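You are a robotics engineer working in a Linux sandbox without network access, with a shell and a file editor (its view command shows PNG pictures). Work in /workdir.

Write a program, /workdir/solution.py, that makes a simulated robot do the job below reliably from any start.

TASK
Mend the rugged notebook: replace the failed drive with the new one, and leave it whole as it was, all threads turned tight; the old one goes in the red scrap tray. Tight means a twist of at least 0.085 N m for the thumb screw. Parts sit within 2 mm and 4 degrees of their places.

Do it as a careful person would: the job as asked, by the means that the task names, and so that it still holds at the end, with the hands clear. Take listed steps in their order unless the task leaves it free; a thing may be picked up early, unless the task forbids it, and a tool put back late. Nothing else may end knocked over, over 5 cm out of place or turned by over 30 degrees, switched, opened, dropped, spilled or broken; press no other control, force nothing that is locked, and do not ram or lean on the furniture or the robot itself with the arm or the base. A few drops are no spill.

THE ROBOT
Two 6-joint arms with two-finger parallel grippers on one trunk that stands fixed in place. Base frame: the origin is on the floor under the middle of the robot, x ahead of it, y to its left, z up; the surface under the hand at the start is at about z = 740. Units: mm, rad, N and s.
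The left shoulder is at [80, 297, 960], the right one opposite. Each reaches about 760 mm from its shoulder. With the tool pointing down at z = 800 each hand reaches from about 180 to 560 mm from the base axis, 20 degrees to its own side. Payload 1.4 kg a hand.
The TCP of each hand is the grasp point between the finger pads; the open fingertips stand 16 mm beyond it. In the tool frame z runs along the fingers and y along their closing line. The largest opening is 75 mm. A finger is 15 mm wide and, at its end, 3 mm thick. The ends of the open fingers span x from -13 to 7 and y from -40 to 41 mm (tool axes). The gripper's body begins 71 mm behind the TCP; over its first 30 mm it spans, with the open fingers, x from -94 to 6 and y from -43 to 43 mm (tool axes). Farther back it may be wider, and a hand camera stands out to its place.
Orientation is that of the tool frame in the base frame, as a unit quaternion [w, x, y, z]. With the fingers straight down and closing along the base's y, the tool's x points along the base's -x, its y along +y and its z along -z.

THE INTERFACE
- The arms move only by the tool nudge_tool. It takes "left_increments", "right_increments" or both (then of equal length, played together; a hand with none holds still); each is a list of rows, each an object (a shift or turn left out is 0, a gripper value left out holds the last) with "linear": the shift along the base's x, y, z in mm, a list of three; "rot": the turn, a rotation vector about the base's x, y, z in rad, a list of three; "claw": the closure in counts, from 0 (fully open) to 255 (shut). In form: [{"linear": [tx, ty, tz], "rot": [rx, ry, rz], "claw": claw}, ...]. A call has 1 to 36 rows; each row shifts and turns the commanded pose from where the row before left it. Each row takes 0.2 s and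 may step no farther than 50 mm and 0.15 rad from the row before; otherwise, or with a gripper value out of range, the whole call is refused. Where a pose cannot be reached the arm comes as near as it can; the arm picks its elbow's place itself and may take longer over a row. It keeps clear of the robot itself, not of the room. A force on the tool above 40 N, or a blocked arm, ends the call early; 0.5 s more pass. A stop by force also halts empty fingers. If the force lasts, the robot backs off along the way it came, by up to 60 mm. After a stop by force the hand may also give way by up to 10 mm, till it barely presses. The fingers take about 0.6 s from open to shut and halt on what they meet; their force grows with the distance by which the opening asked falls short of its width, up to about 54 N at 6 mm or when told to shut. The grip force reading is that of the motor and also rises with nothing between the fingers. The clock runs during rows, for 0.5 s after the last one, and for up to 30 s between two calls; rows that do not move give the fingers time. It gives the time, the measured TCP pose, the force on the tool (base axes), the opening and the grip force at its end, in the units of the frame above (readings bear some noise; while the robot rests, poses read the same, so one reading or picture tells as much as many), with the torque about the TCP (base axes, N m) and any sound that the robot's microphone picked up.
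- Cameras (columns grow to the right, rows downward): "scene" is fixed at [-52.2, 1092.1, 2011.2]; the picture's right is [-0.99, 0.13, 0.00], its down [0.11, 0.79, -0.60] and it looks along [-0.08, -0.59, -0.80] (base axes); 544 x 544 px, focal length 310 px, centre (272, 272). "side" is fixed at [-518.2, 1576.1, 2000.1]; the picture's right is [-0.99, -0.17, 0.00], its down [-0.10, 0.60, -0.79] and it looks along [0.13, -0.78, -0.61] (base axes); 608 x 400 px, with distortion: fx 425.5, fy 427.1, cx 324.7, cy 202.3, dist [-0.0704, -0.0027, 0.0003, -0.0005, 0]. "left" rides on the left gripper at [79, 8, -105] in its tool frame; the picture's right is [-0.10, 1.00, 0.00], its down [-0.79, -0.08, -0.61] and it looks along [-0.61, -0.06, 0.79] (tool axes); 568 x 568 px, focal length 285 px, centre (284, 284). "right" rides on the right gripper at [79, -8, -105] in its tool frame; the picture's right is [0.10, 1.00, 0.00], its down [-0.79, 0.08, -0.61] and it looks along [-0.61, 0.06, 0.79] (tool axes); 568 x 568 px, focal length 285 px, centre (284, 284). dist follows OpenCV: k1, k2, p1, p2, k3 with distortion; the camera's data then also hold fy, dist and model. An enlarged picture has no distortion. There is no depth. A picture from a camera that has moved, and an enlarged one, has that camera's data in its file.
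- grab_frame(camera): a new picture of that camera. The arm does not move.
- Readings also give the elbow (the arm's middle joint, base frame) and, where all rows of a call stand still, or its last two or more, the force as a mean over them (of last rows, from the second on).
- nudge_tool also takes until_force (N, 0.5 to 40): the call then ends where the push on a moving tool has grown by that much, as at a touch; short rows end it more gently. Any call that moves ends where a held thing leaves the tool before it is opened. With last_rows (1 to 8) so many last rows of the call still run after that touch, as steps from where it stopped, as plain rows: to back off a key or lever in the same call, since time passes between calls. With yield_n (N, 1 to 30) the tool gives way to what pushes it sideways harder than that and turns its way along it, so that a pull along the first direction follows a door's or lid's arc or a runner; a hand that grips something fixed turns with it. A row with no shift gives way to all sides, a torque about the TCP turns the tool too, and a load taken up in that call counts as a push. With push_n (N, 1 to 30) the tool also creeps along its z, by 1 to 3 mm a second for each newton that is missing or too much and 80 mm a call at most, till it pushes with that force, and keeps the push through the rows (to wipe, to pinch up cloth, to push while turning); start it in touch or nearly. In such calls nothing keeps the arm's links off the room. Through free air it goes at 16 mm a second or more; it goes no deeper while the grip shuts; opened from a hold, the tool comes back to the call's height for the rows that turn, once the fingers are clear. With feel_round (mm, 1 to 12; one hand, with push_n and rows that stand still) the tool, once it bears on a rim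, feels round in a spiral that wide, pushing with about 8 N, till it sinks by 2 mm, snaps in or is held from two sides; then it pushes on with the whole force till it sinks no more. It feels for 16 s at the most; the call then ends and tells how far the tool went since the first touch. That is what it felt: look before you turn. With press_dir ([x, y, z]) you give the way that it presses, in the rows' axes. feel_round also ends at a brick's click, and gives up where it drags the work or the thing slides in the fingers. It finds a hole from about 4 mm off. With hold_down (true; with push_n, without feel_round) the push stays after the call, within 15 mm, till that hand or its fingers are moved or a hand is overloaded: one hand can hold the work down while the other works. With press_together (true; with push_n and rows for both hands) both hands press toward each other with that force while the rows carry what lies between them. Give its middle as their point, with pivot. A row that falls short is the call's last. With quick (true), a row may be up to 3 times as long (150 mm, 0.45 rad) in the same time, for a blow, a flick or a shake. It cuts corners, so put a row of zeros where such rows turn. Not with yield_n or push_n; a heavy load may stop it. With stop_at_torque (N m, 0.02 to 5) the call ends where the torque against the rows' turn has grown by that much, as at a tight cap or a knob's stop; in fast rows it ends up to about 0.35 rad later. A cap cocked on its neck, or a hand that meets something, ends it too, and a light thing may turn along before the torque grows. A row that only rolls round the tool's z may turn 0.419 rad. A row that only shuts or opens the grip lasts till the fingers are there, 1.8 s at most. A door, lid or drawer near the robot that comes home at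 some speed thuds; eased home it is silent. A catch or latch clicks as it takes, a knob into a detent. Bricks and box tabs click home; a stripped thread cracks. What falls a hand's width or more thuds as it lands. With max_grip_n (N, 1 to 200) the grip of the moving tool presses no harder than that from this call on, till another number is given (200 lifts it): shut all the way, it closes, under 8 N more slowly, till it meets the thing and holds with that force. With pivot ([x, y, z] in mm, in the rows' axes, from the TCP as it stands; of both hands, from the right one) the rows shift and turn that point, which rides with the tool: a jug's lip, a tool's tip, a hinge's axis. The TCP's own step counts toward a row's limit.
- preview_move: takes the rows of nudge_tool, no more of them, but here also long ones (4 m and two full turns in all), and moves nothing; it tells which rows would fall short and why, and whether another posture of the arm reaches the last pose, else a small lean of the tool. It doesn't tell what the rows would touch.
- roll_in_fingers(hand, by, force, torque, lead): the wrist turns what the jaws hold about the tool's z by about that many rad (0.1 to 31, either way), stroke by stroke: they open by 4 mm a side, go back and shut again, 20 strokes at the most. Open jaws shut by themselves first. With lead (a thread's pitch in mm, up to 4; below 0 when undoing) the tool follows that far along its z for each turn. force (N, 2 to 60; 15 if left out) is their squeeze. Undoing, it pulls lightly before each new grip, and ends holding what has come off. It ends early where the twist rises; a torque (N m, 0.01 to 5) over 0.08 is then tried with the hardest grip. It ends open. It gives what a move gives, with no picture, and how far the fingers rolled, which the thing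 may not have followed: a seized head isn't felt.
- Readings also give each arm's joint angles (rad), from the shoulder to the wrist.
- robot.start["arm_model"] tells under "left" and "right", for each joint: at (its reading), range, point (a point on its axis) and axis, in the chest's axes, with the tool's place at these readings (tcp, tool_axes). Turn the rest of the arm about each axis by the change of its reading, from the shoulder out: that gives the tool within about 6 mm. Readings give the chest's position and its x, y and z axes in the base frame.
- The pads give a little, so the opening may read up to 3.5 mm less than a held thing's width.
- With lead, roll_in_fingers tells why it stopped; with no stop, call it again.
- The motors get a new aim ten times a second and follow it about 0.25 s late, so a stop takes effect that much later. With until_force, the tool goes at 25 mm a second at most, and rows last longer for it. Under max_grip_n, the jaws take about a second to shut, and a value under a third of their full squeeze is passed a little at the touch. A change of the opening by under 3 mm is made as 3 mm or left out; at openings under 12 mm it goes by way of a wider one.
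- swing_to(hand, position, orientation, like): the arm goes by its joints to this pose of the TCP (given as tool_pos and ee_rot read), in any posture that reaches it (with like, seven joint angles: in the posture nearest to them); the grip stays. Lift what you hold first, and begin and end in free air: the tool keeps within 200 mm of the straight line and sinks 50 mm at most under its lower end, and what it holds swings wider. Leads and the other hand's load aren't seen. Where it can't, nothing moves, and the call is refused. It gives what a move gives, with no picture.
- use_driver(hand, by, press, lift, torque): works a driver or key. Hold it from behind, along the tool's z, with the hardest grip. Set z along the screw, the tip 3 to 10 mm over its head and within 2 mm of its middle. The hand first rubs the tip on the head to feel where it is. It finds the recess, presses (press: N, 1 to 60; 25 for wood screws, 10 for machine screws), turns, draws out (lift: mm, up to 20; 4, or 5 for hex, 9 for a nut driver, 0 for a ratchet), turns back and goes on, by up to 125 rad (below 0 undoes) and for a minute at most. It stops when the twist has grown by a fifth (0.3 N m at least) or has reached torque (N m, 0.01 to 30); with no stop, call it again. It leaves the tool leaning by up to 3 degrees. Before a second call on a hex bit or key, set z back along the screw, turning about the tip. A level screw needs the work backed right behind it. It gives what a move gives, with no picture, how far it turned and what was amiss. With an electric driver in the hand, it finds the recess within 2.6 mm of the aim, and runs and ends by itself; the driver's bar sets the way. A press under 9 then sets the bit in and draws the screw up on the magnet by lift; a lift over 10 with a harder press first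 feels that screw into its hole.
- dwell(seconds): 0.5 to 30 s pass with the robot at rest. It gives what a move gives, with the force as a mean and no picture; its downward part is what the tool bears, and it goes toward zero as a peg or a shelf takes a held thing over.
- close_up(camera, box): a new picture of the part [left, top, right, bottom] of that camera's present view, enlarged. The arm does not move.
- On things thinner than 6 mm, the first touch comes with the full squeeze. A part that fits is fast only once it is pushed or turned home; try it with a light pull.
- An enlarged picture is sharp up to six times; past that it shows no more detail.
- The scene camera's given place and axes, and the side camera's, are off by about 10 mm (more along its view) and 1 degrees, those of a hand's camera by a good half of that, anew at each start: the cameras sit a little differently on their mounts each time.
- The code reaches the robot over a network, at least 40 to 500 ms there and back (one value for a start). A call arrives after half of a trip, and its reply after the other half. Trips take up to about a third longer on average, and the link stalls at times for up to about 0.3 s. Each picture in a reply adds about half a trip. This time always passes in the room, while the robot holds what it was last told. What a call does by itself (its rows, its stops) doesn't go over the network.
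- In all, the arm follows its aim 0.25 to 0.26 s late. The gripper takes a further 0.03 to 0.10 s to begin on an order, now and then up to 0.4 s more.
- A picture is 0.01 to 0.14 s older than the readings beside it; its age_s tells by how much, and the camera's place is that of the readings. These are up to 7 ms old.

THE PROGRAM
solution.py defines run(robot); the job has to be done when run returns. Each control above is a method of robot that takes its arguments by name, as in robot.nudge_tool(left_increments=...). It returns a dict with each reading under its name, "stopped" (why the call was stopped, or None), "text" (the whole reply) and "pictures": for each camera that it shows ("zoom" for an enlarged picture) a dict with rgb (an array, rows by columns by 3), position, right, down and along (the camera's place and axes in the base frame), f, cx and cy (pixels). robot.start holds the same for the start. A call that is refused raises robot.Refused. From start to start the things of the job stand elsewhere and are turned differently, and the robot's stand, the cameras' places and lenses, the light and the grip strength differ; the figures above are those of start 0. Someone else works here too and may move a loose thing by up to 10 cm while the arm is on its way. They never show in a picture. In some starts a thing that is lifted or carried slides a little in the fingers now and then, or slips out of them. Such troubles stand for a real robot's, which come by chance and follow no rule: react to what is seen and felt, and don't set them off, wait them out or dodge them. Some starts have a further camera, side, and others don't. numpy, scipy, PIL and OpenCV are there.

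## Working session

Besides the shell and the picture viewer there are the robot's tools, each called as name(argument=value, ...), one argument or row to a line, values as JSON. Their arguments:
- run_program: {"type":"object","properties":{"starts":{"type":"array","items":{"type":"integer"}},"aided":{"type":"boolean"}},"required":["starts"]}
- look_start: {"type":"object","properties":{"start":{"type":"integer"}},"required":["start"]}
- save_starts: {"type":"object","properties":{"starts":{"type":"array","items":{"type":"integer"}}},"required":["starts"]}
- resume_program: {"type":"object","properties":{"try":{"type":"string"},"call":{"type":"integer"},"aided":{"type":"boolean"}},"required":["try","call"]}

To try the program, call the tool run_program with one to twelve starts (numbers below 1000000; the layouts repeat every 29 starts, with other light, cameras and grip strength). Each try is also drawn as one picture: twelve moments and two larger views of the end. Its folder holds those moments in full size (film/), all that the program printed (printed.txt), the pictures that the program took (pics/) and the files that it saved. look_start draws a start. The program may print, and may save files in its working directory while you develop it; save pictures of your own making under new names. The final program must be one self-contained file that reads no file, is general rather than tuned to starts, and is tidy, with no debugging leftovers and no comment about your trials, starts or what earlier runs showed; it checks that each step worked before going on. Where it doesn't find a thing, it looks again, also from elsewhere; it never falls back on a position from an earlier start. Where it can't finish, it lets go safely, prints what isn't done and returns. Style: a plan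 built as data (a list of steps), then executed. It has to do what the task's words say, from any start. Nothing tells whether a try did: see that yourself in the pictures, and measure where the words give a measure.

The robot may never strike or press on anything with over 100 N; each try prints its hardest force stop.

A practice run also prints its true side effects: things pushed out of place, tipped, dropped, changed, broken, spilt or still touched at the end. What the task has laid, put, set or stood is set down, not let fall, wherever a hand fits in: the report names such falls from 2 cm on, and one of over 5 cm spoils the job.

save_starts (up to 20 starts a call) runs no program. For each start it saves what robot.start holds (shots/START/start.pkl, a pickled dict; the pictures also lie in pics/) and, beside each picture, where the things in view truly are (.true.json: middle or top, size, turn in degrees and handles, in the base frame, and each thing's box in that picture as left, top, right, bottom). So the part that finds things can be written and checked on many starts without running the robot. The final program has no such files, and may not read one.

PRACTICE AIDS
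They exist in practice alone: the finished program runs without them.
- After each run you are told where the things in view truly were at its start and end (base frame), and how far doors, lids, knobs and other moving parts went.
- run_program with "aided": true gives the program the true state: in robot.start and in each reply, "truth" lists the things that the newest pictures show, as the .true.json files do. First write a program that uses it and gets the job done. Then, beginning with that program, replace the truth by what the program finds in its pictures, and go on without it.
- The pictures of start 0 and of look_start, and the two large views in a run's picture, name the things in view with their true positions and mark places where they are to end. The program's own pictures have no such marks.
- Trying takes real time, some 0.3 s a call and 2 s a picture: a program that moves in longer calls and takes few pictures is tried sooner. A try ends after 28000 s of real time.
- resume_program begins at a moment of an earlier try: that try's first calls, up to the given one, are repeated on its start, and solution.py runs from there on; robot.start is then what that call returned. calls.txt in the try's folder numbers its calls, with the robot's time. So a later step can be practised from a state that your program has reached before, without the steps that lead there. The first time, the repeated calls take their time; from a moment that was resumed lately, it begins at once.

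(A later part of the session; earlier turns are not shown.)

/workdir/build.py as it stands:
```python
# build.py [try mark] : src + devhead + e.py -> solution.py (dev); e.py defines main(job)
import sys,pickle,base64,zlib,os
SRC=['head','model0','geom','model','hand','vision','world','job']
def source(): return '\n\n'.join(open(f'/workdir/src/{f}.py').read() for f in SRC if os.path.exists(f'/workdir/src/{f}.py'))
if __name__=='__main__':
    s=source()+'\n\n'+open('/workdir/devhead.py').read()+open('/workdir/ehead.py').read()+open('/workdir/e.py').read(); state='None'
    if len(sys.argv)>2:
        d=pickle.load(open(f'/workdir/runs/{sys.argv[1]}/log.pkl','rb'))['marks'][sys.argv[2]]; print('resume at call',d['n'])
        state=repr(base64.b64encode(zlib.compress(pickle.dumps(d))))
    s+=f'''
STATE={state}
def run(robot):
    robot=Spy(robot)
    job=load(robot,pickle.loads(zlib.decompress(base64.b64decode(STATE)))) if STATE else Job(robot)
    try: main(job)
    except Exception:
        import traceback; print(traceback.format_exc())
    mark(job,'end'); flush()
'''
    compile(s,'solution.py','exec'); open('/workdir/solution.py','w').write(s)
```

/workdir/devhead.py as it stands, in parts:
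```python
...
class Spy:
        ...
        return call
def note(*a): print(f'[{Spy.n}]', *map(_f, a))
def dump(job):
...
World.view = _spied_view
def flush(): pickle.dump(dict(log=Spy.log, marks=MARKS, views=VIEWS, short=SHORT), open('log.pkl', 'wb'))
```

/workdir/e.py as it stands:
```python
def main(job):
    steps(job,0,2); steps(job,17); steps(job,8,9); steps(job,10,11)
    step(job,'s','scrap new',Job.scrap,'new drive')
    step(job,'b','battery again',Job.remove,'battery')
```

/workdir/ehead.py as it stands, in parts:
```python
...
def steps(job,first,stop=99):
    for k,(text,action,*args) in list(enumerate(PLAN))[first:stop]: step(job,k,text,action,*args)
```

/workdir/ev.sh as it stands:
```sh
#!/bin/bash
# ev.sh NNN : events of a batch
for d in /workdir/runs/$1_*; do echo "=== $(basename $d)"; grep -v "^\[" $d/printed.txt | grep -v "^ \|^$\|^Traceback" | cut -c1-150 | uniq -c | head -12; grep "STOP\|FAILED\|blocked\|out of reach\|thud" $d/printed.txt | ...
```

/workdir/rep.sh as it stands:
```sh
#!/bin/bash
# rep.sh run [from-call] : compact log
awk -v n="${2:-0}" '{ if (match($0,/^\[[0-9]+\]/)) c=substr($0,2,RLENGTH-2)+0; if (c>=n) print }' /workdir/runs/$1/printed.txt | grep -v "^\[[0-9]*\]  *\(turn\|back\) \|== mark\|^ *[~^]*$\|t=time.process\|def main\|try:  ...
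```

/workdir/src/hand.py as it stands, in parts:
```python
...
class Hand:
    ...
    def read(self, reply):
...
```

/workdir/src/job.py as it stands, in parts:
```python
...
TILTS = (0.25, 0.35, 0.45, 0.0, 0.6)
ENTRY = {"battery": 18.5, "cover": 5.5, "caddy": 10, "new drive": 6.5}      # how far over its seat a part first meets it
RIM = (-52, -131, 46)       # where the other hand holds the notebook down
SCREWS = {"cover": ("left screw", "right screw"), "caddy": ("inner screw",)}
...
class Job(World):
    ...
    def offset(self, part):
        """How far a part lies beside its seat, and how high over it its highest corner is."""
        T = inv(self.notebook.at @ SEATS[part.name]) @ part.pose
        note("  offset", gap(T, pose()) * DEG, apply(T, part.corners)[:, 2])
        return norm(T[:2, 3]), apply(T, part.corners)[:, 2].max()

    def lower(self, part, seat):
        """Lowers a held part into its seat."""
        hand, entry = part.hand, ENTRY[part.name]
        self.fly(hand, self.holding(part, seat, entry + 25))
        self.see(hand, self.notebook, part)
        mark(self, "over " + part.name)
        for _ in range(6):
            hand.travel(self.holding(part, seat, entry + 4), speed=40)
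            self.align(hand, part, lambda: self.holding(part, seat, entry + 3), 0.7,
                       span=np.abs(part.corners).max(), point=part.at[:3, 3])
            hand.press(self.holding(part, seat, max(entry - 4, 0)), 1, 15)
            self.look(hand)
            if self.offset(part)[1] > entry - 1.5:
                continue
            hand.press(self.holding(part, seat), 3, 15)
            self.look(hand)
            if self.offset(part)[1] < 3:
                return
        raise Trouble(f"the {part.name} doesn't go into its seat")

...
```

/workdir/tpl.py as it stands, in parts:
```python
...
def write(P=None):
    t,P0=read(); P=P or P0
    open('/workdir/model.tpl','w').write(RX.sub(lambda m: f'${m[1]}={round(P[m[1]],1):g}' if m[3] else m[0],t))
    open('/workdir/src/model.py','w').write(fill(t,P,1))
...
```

```bash
cd /workdir && ./rep.sh 033_start9 30 200 | sed -n 1,75p
```

```text
[30] look nb:0.72 cover:0.89 battery:0.88 right screw:1.00
[30]   align 0.78 [-0.07  0.66 -1.65 -0.13 -0.19  0.1 ]
[31]   at grip [-0.33  0.8  -1.37  0.11  0.18  0.06] [-0.45 -0.5   3.65]
[32]   shut 51.70 [-0.05  0.65 -1.42  0.07  0.11  0.06]
[33] look nb:0.78 cover:0.97 battery:0.97 right screw:1.00
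[36] look nb:0.78 cover:0.89
[38]   holding [-4.8  -4.81 -7.68 -1.01  1.46 -0.58] [-0.93 -0.6  19.14]
[39] EXTRA heard:pop
[39]   pulled [-4.51  2.46 54.43  0.7   1.29 -0.01] [ 0.11  0.63 -5.09]
[43] STOP stopped in row 9 (left hand): the held thing left the tool; the commanded pose is now the measured one
stopped in row 9 (left hand): the held thing left the tool; the commanded pose is now the measured one
[48] guess battery 1 [414.7  107.01 770.96] -0.03 nb:0.60 cover:1.00 battery:0.11 left screw:1.00 right screw:1.00 [-12.78   4.6   -5.39   1.42  -2.9    3.48]
[48] guess battery 0.54 [411.58 178.96 786.  ] 0.52 nb:0.91 cover:1.00 battery:0.88 left screw:1.00 right screw:1.00 [-1.65 -0.19  6.19  2.86 -0.79 -2.58]
[48] guess battery 0.54 [411.58 178.96 786.  ] -2.62 nb:0.91 cover:1.00 battery:0.80 left screw:1.00 right screw:1.00 [-1.64 -0.12  6.13  2.89 -0.78 -2.56]
[48] guess battery 0.31 [402.27 178.96 786.  ] -3.04 nb:0.85 cover:1.00 battery:0.18 left screw:1.00 right screw:1.00 [ 4.5  -2.75  1.96  0.66  1.88 -2.03]
[48] guess battery 0.52 [416.24 178.96 770.  ] 0.52 nb:0.91 cover:1.00 battery:0.50 left screw:1.00 right screw:1.00 [-5.55  1.91  9.39  2.75  1.55 -2.72]
[48] guess battery 0.50 [416.24 178.96 770.  ] -2.62 nb:0.91 cover:1.00 battery:0.45 left screw:1.00 right screw:1.00 [-4.39  1.45  2.36  0.71  1.25 -2.73]
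[48] guess battery 0.30 [406.92 178.96 770.  ] -3.04 nb:0.66 cover:1.00 battery:0.15 left screw:1.00 right screw:1.00 [-7.85 -6.21 -1.28  1.6  -2.1  -7.11]
[48] guess battery 0.48 [420.9  178.96 755.  ] 0.52 nb:0.71 cover:1.00 battery:0.47 left screw:1.00 right screw:1.00 [-6.29  3.25  1.08 -0.95  0.57 -2.2 ]
[48] guess battery 0.46 [420.9  178.96 755.  ] -2.62 nb:0.68 cover:1.00 battery:0.46 left screw:1.00 right screw:1.00 [-6.18  3.25  1.21 -0.91  0.34 -2.15]
[48] guess battery 0.30 [406.92 183.62 755.  ] -3.04 nb:0.65 cover:1.00 battery:0.08 left screw:1.00 right screw:1.00 [-3.55 -5.98  0.26 -0.33 -1.24  2.55]
[48] guess battery 0.44 [425.55 178.96 740.  ] 0.52 nb:0.67 cover:1.00 battery:0.45 left screw:1.00 right screw:1.00 [-8.13  5.3   1.21 -1.54 -0.71 -1.59]
[48] guess battery 0.43 [420.9  183.62 740.  ] -2.72 nb:0.67 cover:1.00 battery:0.32 left screw:1.00 right screw:1.00 [-0.26  2.51  1.59 -0.52  0.1  -0.45]
[48] guess battery 0.29 [411.58 188.28 740.  ] 0.10 nb:0.66 cover:1.00 battery:0.13 left screw:1.00 right screw:1.00 [ 8.25 -3.03  3.35 -0.65  1.87  0.45]
[50] sites 56
[50] route battery left 51.60 0.25 [434.38 371.43   0.  ] 1.54
[50]   offset [-6.71 70.69 24.17  2.62 -1.54 29.1 ] [19.31 27.09 21.98 29.77]
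[53] look nb:0.87 cover:1.00 battery:0.92 left screw:1.00 right screw:1.00
[55] look nb:0.82 cover:1.00 battery:0.95 left screw:1.00 right screw:1.00
[56]   align 0.74 [-0.16  0.67 -0.97  0.05 -0.14  0.17]
[57]   at grip [-2.    0.32 -2.02  0.07  0.4   0.26] [-0.33  0.07  1.38]
[58]   shut 51.70 [-1.77  0.4  -2.26  0.05  0.33  0.28]
[59] look nb:0.81 cover:1.00 battery:0.99 left screw:1.00
[60]   lifted [-5.12  1.99  8.19  0.5   1.3   0.  ] [-0.73 -0.13 -5.1 ]
[63] look nb:0.82 cover:0.96 battery:0.99
[65] look nb:0.80 battery:0.99
[66]   put [-0.44  0.02 -0.03 -0.05  0.06 -0.03] [-0.82 -0.57 -0.38]
[70] look nb:0.81 battery:0.98
[70] #### done 1 take out the battery cpu 9.86 time 159.20 [(cover, [511, 115, 789], -90, 0), (drive, [347, -133, 750], -144, 0), (battery, [427, 389, 754], 0, 0), (notebook, [485, 115, 771], -90, 0)]
[70] route battery left 51.60 0.25 [-72.1   0.   28. ] 0.00
[73] look nb:0.85 cover:1.00 battery:0.97
[75] look nb:0.79 battery:0.99
[78]   align 0.83 [ 0.78  0.15  0.9  -0.09 -0.12  0.  ]
[79]   at grip [-1.64 -0.8  -2.17 -0.1   0.25 -0.04] [ 0.16 -0.06  1.5 ]
[80]   shut 51.70 [-2.47 -0.89 -4.45 -0.1   0.32 -0.15]
[81] look nb:0.77 battery:1.00
[84] look nb:0.83 cover:0.95 battery:0.94 right screw:1.00
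[86] look nb:0.79 cover:0.96 battery:0.92 right screw:1.00
[87]   align 0.33 [-0.12  0.02  1.19  0.01 -0.02  0.05]
[89] look nb:0.58 cover:0.96 battery:0.86 right screw:1.00
[89]   offset [-0.13  0.06 12.9   0.03  0.17  0.11] [12.93 13.03 12.71 12.82]
[91] look nb:0.67 cover:0.96 battery:0.78 right screw:1.00
[91]   offset [ 0.15 -0.03  5.52 -0.06 -0.11  0.05] [5.59 5.36 5.73 5.5 ]
[93] look nb:0.73 cover:0.96 battery:0.90 right screw:1.00
[97]   align 0.67 [ 0.2  -0.26 -0.68 -0.26 -0.45 -0.05]
[98] look nb:0.63 cover:0.91 battery:0.92 right screw:1.00
[104]   align 0.82 [ 0.4  -0.25 -0.56 -0.28 -0.45 -0.04]
[106] look nb:0.59 cover:0.93 battery:0.87 right screw:1.00
[106]   offset [ 0.01  0.11 12.54 -0.05 -0.08  0.05] [12.6 12.4 12.7 12.5]
[108] look nb:0.69 cover:0.96 battery:0.81 right screw:0.95
[108]   offset [ 0.14  0.05  5.16 -0.12 -0.22  0.06] [5.28 4.85 5.56 5.12]
[110] look nb:0.70 cover:0.95 battery:0.91 right screw:1.00
[110]   align 0.47 [ 0.21 -0.29  1.41  0.08  0.17 -0.06]
[112] look nb:0.60 cover:0.93 battery:0.87 right screw:1.00
[112]   offset [-0.6   0.41 13.37  0.03  0.11  0.03] [13.36 13.49 13.22 13.35]
[114] look nb:0.72 cover:0.96 battery:0.81 right screw:1.00
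[114]   offset [ 0.18  0.05  4.99 -0.03 -0.06  0.05] [5.03 4.9  5.1  4.97]
[116] look nb:0.80 cover:0.96 battery:0.90 right screw:1.00
[121]   align 0.38 [-0.24 -0.09 -0.54  0.1   0.11  0.1 ]
[123] look nb:0.56 cover:0.93 battery:0.91 right screw:1.00
[123]   offset [ 0.65 -0.01 13.34 -0.14 -0.17 -0.05] [13.52 13.   13.74 13.22]
[125] look nb:0.76 cover:0.95 battery:0.79 right screw:1.00
[125]   offset [ 0.15  0.07  5.15 -0.01 -0.14  0.03] [5.1  5.06 5.28 5.25]
[127] look nb:0.67 cover:0.97 battery:0.90 right screw:1.00
[133]   align 1.18 [ 0.94 -0.45 -1.65 -0.04 -0.11 -0.04]
```

```bash
cd /workdir && for s in 0 3 9 5 13; do echo == $s; grep "offset" runs/033_start$s/printed.txt | head -8 | cut -c1-120; done
```

```text
== 0
[25]   offset [-0.07  0.07 -0.1   0.01 -0.07  0.  ] [-0.15 -0.11 -0.06 -0.02]
[51]   offset [ 20.45 129.03  22.23  -4.34   8.95  32.35] [29.59 23.61 17.49 11.51]
[90]   offset [-0.01 -0.19 12.28  0.07 -0.03 -0.14] [12.14 12.4  12.17 12.43]
[92]   offset [ 0.17 -0.29  3.68  0.1  -0.17  0.04] [3.42 3.79 3.63 4.  ]
[98]   offset [-0.   -0.07 12.35 -0.01 -0.17 -0.02] [12.29 12.25 12.5  12.46]
[100]   offset [ 0.06 -0.17  4.36 -0.   -0.27  0.01] [4.25 4.24 4.59 4.58]
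[104]   offset [-0.01 -0.05 12.73 -0.01 -0.05  0.02] [12.72 12.7  12.78 12.76]
[106]   offset [ 0.05 -0.13  4.2  -0.02 -0.19  0.04] [4.15 4.08 4.39 4.32]
== 3
[25]   offset [-0.05  0.15 -0.06 -0.03 -0.07  0.03] [-0.04 -0.14  0.05 -0.05]
[73]   offset [ 0.03  0.1  13.07 -0.04 -0.07 -0.08] [13.1  12.97 13.19 13.06]
[75]   offset [ 0.24 -0.1   5.06 -0.15 -0.39  0.2 ] [5.16 4.61 5.65 5.1 ]
[79]   offset [-0.6   0.41 13.97  0.2   0.15 -0.1 ] [13.67 14.4  13.48 14.22]
[81]   offset [ 0.11 -0.13  4.91 -0.1  -0.16  0.19] [5.03 4.65 5.23 4.85]
[87]   offset [ 0.62 -0.02 13.24 -0.06 -0.21 -0.04] [13.25 13.04 13.51 13.3 ]
[89]   offset [ 0.22  0.    4.89 -0.07 -0.27  0.08] [4.9  4.63 5.23 4.97]
[98]   offset [-0.64  0.39 13.74 -0.   -0.09  0.02] [13.7  13.69 13.82 13.81]
== 9
[25]   offset [-0.02  0.05 -0.07  0.02 -0.05 -0.02] [-0.12 -0.06 -0.06 -0.  ]
[50]   offset [-6.71 70.69 24.17  2.62 -1.54 29.1 ] [19.31 27.09 21.98 29.77]
[89]   offset [-0.13  0.06 12.9   0.03  0.17  0.11] [12.93 13.03 12.71 12.82]
[91]   offset [ 0.15 -0.03  5.52 -0.06 -0.11  0.05] [5.59 5.36 5.73 5.5 ]
[106]   offset [ 0.01  0.11 12.54 -0.05 -0.08  0.05] [12.6 12.4 12.7 12.5]
[108]   offset [ 0.14  0.05  5.16 -0.12 -0.22  0.06] [5.28 4.85 5.56 5.12]
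[112]   offset [-0.6   0.41 13.37  0.03  0.11  0.03] [13.36 13.49 13.22 13.35]
[114]   offset [ 0.18  0.05  4.99 -0.03 -0.06  0.05] [5.03 4.9  5.1  4.97]
== 5
[25]   offset [ 0.02  0.07 -0.01  0.01 -0.04 -0.01] [-0.04 -0.02  0.    0.03]
[72]   offset [ 0.01 -0.15 12.69 -0.13 -0.06 -0.28] [12.9  12.43 12.98 12.51]
[74]   offset [ 0.17 -0.21  4.44 -0.12 -0.27  0.  ] [4.54 4.09 4.88 4.43]
[79]   offset [ 0.03 -0.07 12.84 -0.09 -0.06 -0.04] [12.98 12.65 13.05 12.72]
[81]   offset [ 0.14 -0.11  4.74 -0.13 -0.21  0.02] [4.89 4.4  5.16 4.66]
[86]   offset [-0.77  0.4  13.75 -0.04  0.06  0.04] [13.86 13.7  13.79 13.62]
[88]   offset [ 0.1  -0.07  4.93 -0.15 -0.21  0.04] [5.11 4.57 5.37 4.83]
[93]   offset [ 0.71 -0.25 13.21 -0.12 -0.09  0.01] [13.38 12.95 13.49 13.07]
== 13
[25]   offset [ 0.08  0.03 -0.09  0.   -0.05  0.02] [-0.11 -0.11 -0.05 -0.05]
[69]   offset [-0.11 -0.14 13.5  -0.11 -0.03 -0.02] [13.68 13.28 13.72 13.33]
[71]   offset [ 0.22 -0.19  3.9  -0.15 -0.34 -0.04] [4.02 3.47 4.45 3.9 ]
[75]   offset [-0.06  0.   13.1  -0.02  0.02  0.03] [13.14 13.08 13.12 13.06]
[77]   offset [ 0.23 -0.09  4.08 -0.07 -0.09  0.03] [4.17 3.9  4.28 4.02]
[81]   offset [-0.63  0.21 13.91  0.1   0.22 -0.08] [13.83 14.19 13.55 13.92]
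[83]   offset [ 0.19 -0.04  3.95  0.04 -0.07  0.04] [3.85 3.98 3.94 4.07]
[89]   offset [-0.74  0.62 13.66  0.17  0.07 -0.03] [13.37 14.01 13.28 13.92]
```

```bash
cd /workdir && ls runs/033_start9 runs/033_start9/* | head -30; tail -5 runs/033_start9/printed.txt | cut -c1-300; ./rep.sh 033_start0 38 200 | sed -n 1,40p
```

```text
runs/033_start9/calls.txt
runs/033_start9/film.png
runs/033_start9/log.pkl
runs/033_start9/printed.txt
runs/033_start9/solution.py

runs/033_start9:
calls.txt
film
film.png
log.pkl
pics
printed.txt
solution.py

runs/033_start9/film:
00_0s.png
01_25s.png
02_55s.png
03_94s.png
04_122s.png
05_157s.png
06_197s.png
07_246s.png
08_306s.png
09_398s.png
10_494s.png
11_592s.png

runs/033_start9/pics:
    assert ok
           ^^
AssertionError

[357] == mark end
[39]   holding [-1.95 -3.12 -9.07 -1.34  0.73  0.11] [-1.   -1.1  18.94]
[40] EXTRA heard:pop
[40]   pulled [-4.72  1.07 53.24  0.36  1.58  0.  ] [-0.07  0.23 -4.83]
[44] STOP stopped in row 12 (left hand): the held thing left the tool; the commanded pose is now the measured one
stopped in row 12 (left hand): the held thing left the tool; the commanded pose is now the measured one
[49] guess battery 1 [460.82 208.6  770.91] -0.01 nb:0.67 cover:0.92 battery:0.08 left screw:1.00 right screw:1.00 [-15.5   -4.85   1.42  -0.74  -4.47  -0.18]
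[49] guess battery 0.62 [490.58 344.26 786.  ] 0.63 nb:0.78 cover:1.00 battery:0.93 left screw:1.00 right screw:1.00 [-6.88 -7.83  4.24 -6.75  7.19 -4.55]
[49] guess battery 0.59 [490.58 344.26 786.  ] -2.51 nb:0.76 cover:1.00 battery:0.83 left screw:1.00 right screw:1.00 [-6.75 -7.8   4.31 -6.6   6.97 -4.52]
[49] guess battery 0.29 [495.24 362.89 786.  ] 0.94 nb:0.76 cover:0.89 battery:0.07 left screw:1.00 right screw:1.00 [  0.95 -13.22   1.16   3.6    1.58  -8.88]
[49] guess battery 0.61 [495.24 344.26 770.  ] 0.63 nb:0.75 cover:0.92 battery:0.46 left screw:1.00 right screw:1.00 [-4.88 -0.26  1.87 -2.28  0.54 -4.27]
[49] guess battery 0.58 [495.24 344.26 770.  ] -2.51 nb:0.74 cover:0.92 battery:0.46 left screw:1.00 right screw:1.00 [-4.96 -0.77  2.78 -2.53  0.57 -4.31]
[49] guess battery 0.30 [499.89 362.89 770.  ] 0.94 nb:0.75 cover:0.89 battery:0.07 left screw:1.00 right screw:1.00 [-2.39 -9.54 -0.31  2.09  0.29 -9.17]
[49] guess battery 0.59 [499.89 348.92 755.  ] 0.52 nb:0.73 cover:0.92 battery:0.42 left screw:1.00 right screw:1.00 [-4.27 -0.1   3.53 -0.11 -1.67  2.15]
[49] guess battery 0.54 [499.89 348.92 755.  ] -2.51 nb:0.72 cover:0.92 battery:0.40 left screw:1.00 right screw:1.00 [-4.96 -0.44  4.1   1.35 -0.74 -3.15]
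[49] guess battery 0.30 [499.89 367.55 755.  ] 0.94 nb:0.61 cover:0.92 battery:0.02 left screw:1.00 right screw:1.00 [ 0.79 -5.51  0.38  0.48 -0.7  -2.49]
[49] guess battery 0.56 [504.55 348.92 740.  ] 0.52 nb:0.63 cover:0.92 battery:0.37 left screw:1.00 right screw:1.00 [-4.27  3.53  2.64 -2.04 -1.05  1.05]
[49] guess battery 0.50 [518.53 330.29 740.  ] -2.62 nb:0.63 cover:0.92 battery:0.28 left screw:1.00 right screw:1.00 [-0.82 -4.36  1.31 -0.89 -0.79  1.69]
[49] guess battery 0.41 [499.89 353.58 740.  ] -2.72 nb:0.62 cover:0.92 battery:0.40 left screw:1.00 right screw:1.00 [ 0.03 -1.67  2.44 -2.57 -1.2   6.18]
[51] sites 50
[51] route battery left 51.60 0.25 [478.68 531.51   0.  ] 1.55
[51]   offset [ 20.45 129.03  22.23  -4.34   8.95  32.35] [29.59 23.61 17.49 11.51]
[54] look nb:0.93 cover:1.00 battery:0.63 right screw:0.73
[56] look nb:0.74 cover:0.99 battery:0.63 right screw:0.85
[58]   align 0.59 [-0.47 -0.01 -1.21 -0.16  0.67 -0.06]
[59]   at grip [-0.78 -0.34 -2.04 -0.03 -0.07 -0.2 ] [0.32 0.09 1.54]
[60]   shut 51.80 [-1.19 -0.39 -3.8  -0.05  0.13 -0.21]
[61] look nb:0.74 cover:0.98 battery:0.87 right screw:0.89
[62]   lifted [-1.65 -0.26  7.99 -0.11  0.78  0.  ] [-2.25 -0.16 -4.16]
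[65] look nb:0.88 cover:1.00 battery:0.97 left screw:0.72
[67] look nb:0.88 cover:1.00 battery:0.98 left screw:0.63
[68]   put [ 0.44  0.16  2.69 -0.02  0.05  0.04] [-0.06  0.75  1.52]
[72] look nb:0.82 cover:1.00 battery:0.96 left screw:0.96
[72] #### done 1 take out the battery cpu 9.81 time 174.40 [(cover, [561, 215, 789], -90, 0), (drive, [396, -91, 750], -44, 0), (battery, [478, 546, 754], 0, 0), (notebook, [535, 215, 771], -90, 0)]
[72] route battery left 51.60 0.25 [-72.1   0.   28. ] 0.00
[75] look nb:0.86 cover:1.00 battery:0.96 left screw:0.74
[77] look nb:0.78 cover:1.00 battery:0.97 left screw:0.58
[78]   align 0.70 [ 0.47  0.51 -0.02  0.19 -0.26  0.05]
[79]   at grip [-1.72 -1.21 -2.41 -0.15  0.18 -0.05] [0.32 0.1  1.27]
[80]   shut 51.50 [-1.57 -0.62 -2.61  0.02  0.17 -0.02]
[81] look nb:0.76 cover:1.00 battery:0.96
```

```bash
cd /workdir && python - <<'E'
import re
s=open('devhead.py').read()
s=s.replace("def note(*a): print(f'[{Spy.n}]', *map(_f, a))","""import builtins
NOTES = []
def note(*a): NOTES.append(' '.join([f'[{Spy.n}]', *map(_f, a)]))
def print(*a): NOTES.append(' '.join(map(str, a))); builtins.print(*[str(x)[-300:] for x in a])""")
s=s.replace("def flush(): pickle","def flush(): open('notes.txt','w').write('\\n'.join(NOTES)+'\\n'); pickle")
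open('devhead.py','w').write(s)
for f in ('rep.sh','ev.sh'):
    s=open(f).read().replace('printed.txt','notes.txt'); open(f,'w').write(s)
s=open('src/job.py').read()
s=s.replace('''ENTRY = {"battery": 18.5, "cover": 5.5, "caddy": 10, "new drive": 6.5}      # how far over its seat a part first meets it
''','''ENTRY = {   # how far over its seat a part first meets it, and how far over it the part may rest till it is pressed home
    "battery": (18.5, 8), "cover": (5.5, 2.5), "caddy": (10, 2.5), "new drive": (6.5, 3)}
''')
s=s.replace("hand, entry = part.hand, ENTRY[part.name]","hand, (entry, proud) = part.hand, ENTRY[part.name]")
s=s.replace("if self.offset(part)[1] < 3:\n                return","if self.offset(part)[1] < proud:\n                return")
open('src/job.py','w').write(s)
open('e.py','w').write("def main(job): steps(job,0)\n")
E
grep -n "def print\|def note" devhead.py; cat dev.py | head -30; python build.py
```

```text
22:def note(*a): NOTES.append(' '.join([f'[{Spy.n}]', *map(_f, a)]))
23:def print(*a): NOTES.append(' '.join(map(str, a))); builtins.print(*[str(x)[-300:] for x in a])
import glob,json,os,sys
from PIL import Image
import build
exec(build.source()); exec(open('/workdir/devhead.py').read())
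def loadpic(fn):
    c=json.load(open(fn[:-4]+'.json')); c['rgb']=np.array(Image.open(fn).convert('RGB')); return c
def runlog(run): return pickle.load(open(f'/workdir/runs/{run}/log.pkl','rb'))
def save(im,fn='/tmp/a.png'): Image.fromarray(np.ascontiguousarray(im)).save(fn)
def picfile(run,n,log):
    ns=[l[0] for l in log['log'] if l[1] in('grab_frame','close_up')]
    fs=[f for f in sorted(glob.glob(f'/workdir/runs/{run}/pics/*.png'),key=lambda f:int(os.path.basename(f).split('_')[0])) if not os.path.basename(f).startswith('000')]
    return fs[len(fs)-len(ns)+ns.index(n)]
def getview(run,n,log=None):
    log=log or runlog(run); h,d=log['views'][n]; job=load(None,d); hand=job.hands[h=='right']
    v=View(loadpic(picfile(run,n,log)))
    for piece in gripper(hand.opening): v.hide(apply(inv(hand.mount),piece),int(5*v.f/285))
    return job,hand,v
def bright(rgb): return np.clip(255*(np.clip(rgb,0,255)/255)**0.7,0,255).astype(np.uint8)
def overlay(job,hand,view,k=2,sets=None):
    im=cv2.resize(bright(view.rgb),None,fx=k,fy=k,interpolation=cv2.INTER_CUBIC)
    im[cv2.resize(view.hidden,None,fx=k,fy=k)>0,2]//=2
    sets=sets if sets is not None else [(e,inv(hand.mount)@job.relative(p,hand)[0]) for p,e in job.outline(hand,view).items()]
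    for e,T in sets:
        for p,m in zip(e.project(T)[1],e.misses(T,2)[0]):
            col=(255,0,0) if not np.isfinite(m) else (0,255,0) if abs(m)<.6 else (255,200,0)
            cv2.circle(im,tuple(np.round(((p+.5)*k-.5)*16).astype(int)),16,col,-1,cv2.LINE_AA,4)
    return im[::-1,::-1]
def ortho(view,T,z,x0,x1,y0,y1,k=4):
    X,Y=np.meshgrid(np.arange(x1,x0,-1/k),np.arange(y1,y0,-1/k),indexing='ij')
    P=apply(T,np.dstack([X,Y,np.full_like(X,z)])); px=view.pixels(P).astype(np.float32)
```

run_program(
  starts=[0,13,9,5],
  aided=true,
)

```text
start 0: the program ran to its end; ended at 1832 s after 590 calls; force stops 0; side effects: wl cover is still touched; picture: runs/034_start0/film.png
truly, at the start (base frame, mm): service cover middle [561.0, 215.0, 789.0], turned -90.0 degrees; drive middle [396.0, -91.0, 750.0], turned -44.0 degrees; clip-in battery middle [473.0, 215.0, 782.0], turned -90.0 degrees; thumb screw middle [611.0, 303.0, 786.0], turned -90.0 degrees; thumb screw middle [611.0, 127.0, 786.0], turned -90.0 degrees; red scrap tray top [639.0, -67.0, 744.0], turned -78.0 degrees; screw block middle [510.0, -50.0, 748.0], turned -90.0 degrees; steel thumb nut middle [381.0, -315.0, 757.0], turned 90.0 degrees; rugged notebook middle [535.0, 215.0, 771.0], turned -90.0 degrees; cooler clip middle [429.0, -315.0, 762.0], turned -90.0 degrees; steel thumb nut middle [381.0, -361.0, 757.0], turned 90.0 degrees; cooler clip middle [429.0, -360.0, 762.0], turned -90.0 degrees; parts block middle [405.0, -385.0, 746.0], turned -90.0 degrees; steel thumb nut middle [381.0, -407.0, 757.0], turned 90.0 degrees; beeper middle [429.0, -405.0, 754.0], turned -90.0 degrees; red scrap tray middle [639.0, -67.0, 752.0], turned -78.0 degrees
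truly, at the end (base frame, mm): service cover middle [561.0, 215.0, 789.0], turned -90.0 degrees; drive middle [561.0, 155.0, 771.0], turned -90.0 degrees; clip-in battery middle [488.0, 463.0, 754.0], turned 0.0 degrees; thumb screw middle [611.0, 303.0, 786.0], turned 44.0 degrees; failed drive middle [639.0, -67.0, 754.0], turned -78.0 degrees; red scrap tray top [639.0, -67.0, 744.0], turned -78.0 degrees; rugged notebook middle [535.0, 215.0, 771.0], turned -90.0 degrees; red scrap tray middle [639.0, -67.0, 752.0], turned -78.0 degrees; notebook leaflet middle [789.0, 249.0, 873.0], turned -89.0 degrees; screw block middle [510.0, -50.0, 748.0], turned -90.0 degrees; steel thumb nut middle [381.0, -407.0, 757.0], turned 90.0 degrees; steel thumb nut middle [381.0, -453.0, 757.0], turned 90.0 degrees; steel thumb nut middle [381.0, -361.0, 757.0], turned 90.0 degrees; cooler clip middle [429.0, -360.0, 762.0], turned -90.0 degrees; beeper middle [429.0, -405.0, 754.0], turned -90.0 degrees; parts block middle [405.0, -385.0, 746.0], turned -90.0 degrees
the fingers have missed the right screw
the left hand has fallen short
the fingers have missed the right screw
the fingers have missed the right screw
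the fingers have missed the right screw
line 1407, in steps
    for k,(text,action,*args) in list(enumerate(PLAN))[first:stop]: step(job,k,text,action,*args)
                                                                    ~~~~^^^^^^^^^^^^^^^^^^^^^^^^^
  File "solution.py", line 1405, in step
    assert ok
           ^^
AssertionError

start 13: the program ran to its end; ended at 1055 s after 397 calls; force stops 0; side effects: none; picture: runs/034_start13/film.png
truly, at the start (base frame, mm): service cover middle [411.0, 215.0, 789.0], turned -90.0 degrees; drive middle [237.0, -125.0, 750.0], turned 110.0 degrees; clip-in battery middle [323.0, 215.0, 782.0], turned -90.0 degrees; thumb screw middle [461.0, 303.0, 786.0], turned -90.0 degrees; thumb screw middle [461.0, 127.0, 786.0], turned -90.0 degrees; red scrap tray top [474.0, -65.0, 744.0], turned -86.0 degrees; rugged notebook middle [385.0, 215.0, 771.0], turned -90.0 degrees; screw block middle [360.0, -50.0, 748.0], turned -90.0 degrees; red scrap tray middle [474.0, -65.0, 752.0], turned -86.0 degrees; cooler clip middle [279.0, -315.0, 762.0], turned -90.0 degrees; steel thumb nut middle [231.0, -315.0, 757.0], turned 90.0 degrees; notebook leaflet middle [616.0, 317.0, 873.0], turned -90.0 degrees; cooler clip middle [279.0, -360.0, 762.0], turned -90.0 degrees; steel thumb nut middle [231.0, -361.0, 757.0], turned 90.0 degrees; parts block middle [255.0, -385.0, 746.0], turned -90.0 degrees; beeper middle [279.0, -405.0, 754.0], turned -90.0 degrees
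truly, at the end (base frame, mm): steel caddy middle [411.0, 169.0, 771.0], turned -90.0 degrees; service cover middle [323.0, 450.0, 774.0], turned 0.0 degrees; drive middle [411.0, 155.0, 771.0], turned -90.0 degrees; clip-in battery middle [324.0, 461.0, 754.0], turned 0.0 degrees; thumb screw middle [411.0, 207.0, 780.0], turned 178.0 degrees; thumb screw middle [235.0, 500.0, 771.0], turned 59.0 degrees; thumb screw middle [411.0, 501.0, 771.0], turned -141.0 degrees; failed drive middle [471.0, -79.0, 754.0], turned -86.0 degrees; red scrap tray top [474.0, -65.0, 744.0], turned -86.0 degrees; rugged notebook middle [385.0, 215.0, 771.0], turned -90.0 degrees; notebook leaflet middle [616.0, 317.0, 873.0], turned -90.0 degrees; beeper middle [279.0, -405.0, 754.0], turned -90.0 degrees; cooler clip middle [279.0, -360.0, 762.0], turned -90.0 degrees; steel thumb nut middle [231.0, -407.0, 757.0], turned 90.0 degrees; steel thumb nut middle [231.0, -453.0, 757.0], turned 90.0 degrees; parts block middle [255.0, -385.0, 746.0], turned -90.0 degrees
I don't see the inner screw where it should be
I don't see the inner screw where it should be
I don't see the inner screw where it should be
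I don't see the inner screw where it should be
I don't see the inner screw where it should be
line 1407, in steps
    for k,(text,action,*args) in list(enumerate(PLAN))[first:stop]: step(job,k,text,action,*args)
                                                                    ~~~~^^^^^^^^^^^^^^^^^^^^^^^^^
  File "solution.py", line 1405, in step
    assert ok
           ^^
AssertionError

start 9: the program ran to its end; ended at 1161 s after 406 calls; force stops 0; side effects: none; picture: runs/034_start9/film.png
truly, at the start (base frame, mm): service cover middle [511.0, 115.0, 789.0], turned -90.0 degrees; drive middle [347.0, -133.0, 750.0], turned -144.0 degrees; clip-in battery middle [423.0, 115.0, 782.0], turned -90.0 degrees; thumb screw middle [561.0, 27.0, 786.0], turned -90.0 degrees; red scrap tray top [563.0, -167.0, 744.0], turned -93.0 degrees; white precision screwdriver middle [330.0, 645.0, 747.0], turned -178.0 degrees; blue precision screwdriver middle [372.0, 645.0, 747.0], turned 4.0 degrees; red precision screwdriver middle [422.0, 645.0, 747.0], turned 4.0 degrees; screw block middle [460.0, -150.0, 748.0], turned -90.0 degrees; yellow precision screwdriver middle [471.0, 645.0, 747.0], turned 2.0 degrees; green precision screwdriver middle [319.0, 781.0, 747.0], turned -5.0 degrees; orange precision screwdriver middle [378.0, 780.0, 747.0], turned 177.0 degrees; black precision screwdriver middle [419.0, 781.0, 747.0], turned -5.0 degrees; steel thumb nut middle [331.0, -415.0, 757.0], turned 90.0 degrees; rugged notebook middle [485.0, 115.0, 771.0], turned -90.0 degrees; red scrap tray middle [563.0, -167.0, 752.0], turned -93.0 degrees
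truly, at the end (base frame, mm): steel caddy middle [412.0, 474.0, 751.0], turned 0.0 degrees; service cover middle [426.0, 349.0, 774.0], turned 0.0 degrees; drive middle [511.0, 55.0, 771.0], turned -90.0 degrees; clip-in battery middle [426.0, 365.0, 754.0], turned 0.0 degrees; failed drive middle [585.0, 324.0, 768.0], turned -130.0 degrees; red scrap tray top [563.0, -167.0, 744.0], turned -93.0 degrees; rugged notebook middle [484.0, 115.0, 771.0], turned -90.0 degrees; steel thumb nut middle [331.0, -415.0, 757.0], turned 90.0 degrees; cooler clip middle [379.0, -415.0, 762.0], turned -90.0 degrees; steel thumb nut middle [331.0, -461.0, 757.0], turned 90.0 degrees; cooler clip middle [379.0, -460.0, 762.0], turned -90.0 degrees; steel thumb nut middle [331.0, -507.0, 757.0], turned 90.0 degrees; notebook leaflet middle [743.0, 102.0, 873.0], turned -90.0 degrees; parts block middle [355.0, -485.0, 746.0], turned -90.0 degrees; beeper middle [379.0, -505.0, 754.0], turned -90.0 degrees; steel thumb nut middle [331.0, -553.0, 757.0], turned 90.0 degrees
stopped in row 11 (left hand): the held thing left the tool; the commanded pose is now the measured one
stopped in row 15 (left hand): the held thing left the tool; the commanded pose is now the measured one
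I don't find the old drive
I don't see the old drive where it should be
I don't find the old drive
I don't see the old drive where it should be
line 1407, in steps
    for k,(text,action,*args) in list(enumerate(PLAN))[first:stop]: step(job,k,text,action,*args)
                                                                    ~~~~^^^^^^^^^^^^^^^^^^^^^^^^^
  File "solution.py", line 1405, in step
    assert ok
           ^^
AssertionError

start 5: the program ran to its end; ended at 1680 s after 574 calls; force stops 0; side effects: none; picture: runs/034_start5/film.png
truly, at the start (base frame, mm): service cover middle [461.0, 165.0, 789.0], turned -90.0 degrees; drive middle [295.0, -132.0, 750.0], turned 125.0 degrees; clip-in battery middle [373.0, 165.0, 782.0], turned -90.0 degrees; thumb screw middle [511.0, 253.0, 786.0], turned -90.0 degrees; thumb screw middle [511.0, 77.0, 786.0], turned -90.0 degrees; red scrap tray top [585.0, -131.0, 744.0], turned -91.0 degrees; rugged notebook middle [435.0, 165.0, 771.0], turned -90.0 degrees; screw block middle [410.0, -100.0, 748.0], turned -90.0 degrees; notebook leaflet middle [679.0, 224.0, 873.0], turned -91.0 degrees; steel thumb nut middle [281.0, -365.0, 757.0], turned 90.0 degrees; cooler clip middle [329.0, -365.0, 762.0], turned -90.0 degrees; steel thumb nut middle [281.0, -411.0, 757.0], turned 90.0 degrees; cooler clip middle [329.0, -410.0, 762.0], turned -90.0 degrees; red scrap tray middle [585.0, -131.0, 752.0], turned -91.0 degrees; parts block middle [305.0, -435.0, 746.0], turned -90.0 degrees
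truly, at the end (base frame, mm): service cover middle [460.0, 166.0, 789.0], turned -90.0 degrees; drive middle [461.0, 105.0, 771.0], turned -90.0 degrees; clip-in battery middle [373.0, 165.0, 782.0], turned -90.0 degrees; thumb screw middle [511.0, 77.0, 786.0], turned 58.0 degrees; failed drive middle [583.0, -130.0, 754.0], turned -91.0 degrees; red scrap tray top [585.0, -131.0, 744.0], turned -91.0 degrees; rugged notebook middle [435.0, 165.0, 771.0], turned -90.0 degrees; cooler clip middle [329.0, -410.0, 762.0], turned -90.0 degrees; cooler clip middle [329.0, -365.0, 762.0], turned -90.0 degrees; steel thumb nut middle [281.0, -411.0, 757.0], turned 90.0 degrees; beeper middle [329.0, -455.0, 754.0], turned -90.0 degrees; steel thumb nut middle [281.0, -457.0, 757.0], turned 90.0 degrees; steel thumb nut middle [281.0, -365.0, 757.0], turned 90.0 degrees; parts block middle [305.0, -435.0, 746.0], turned -90.0 degrees; steel thumb nut middle [281.0, -503.0, 757.0], turned 90.0 degrees; mainboard middle [485.0, -445.0, 769.0], turned -90.0 degrees
```

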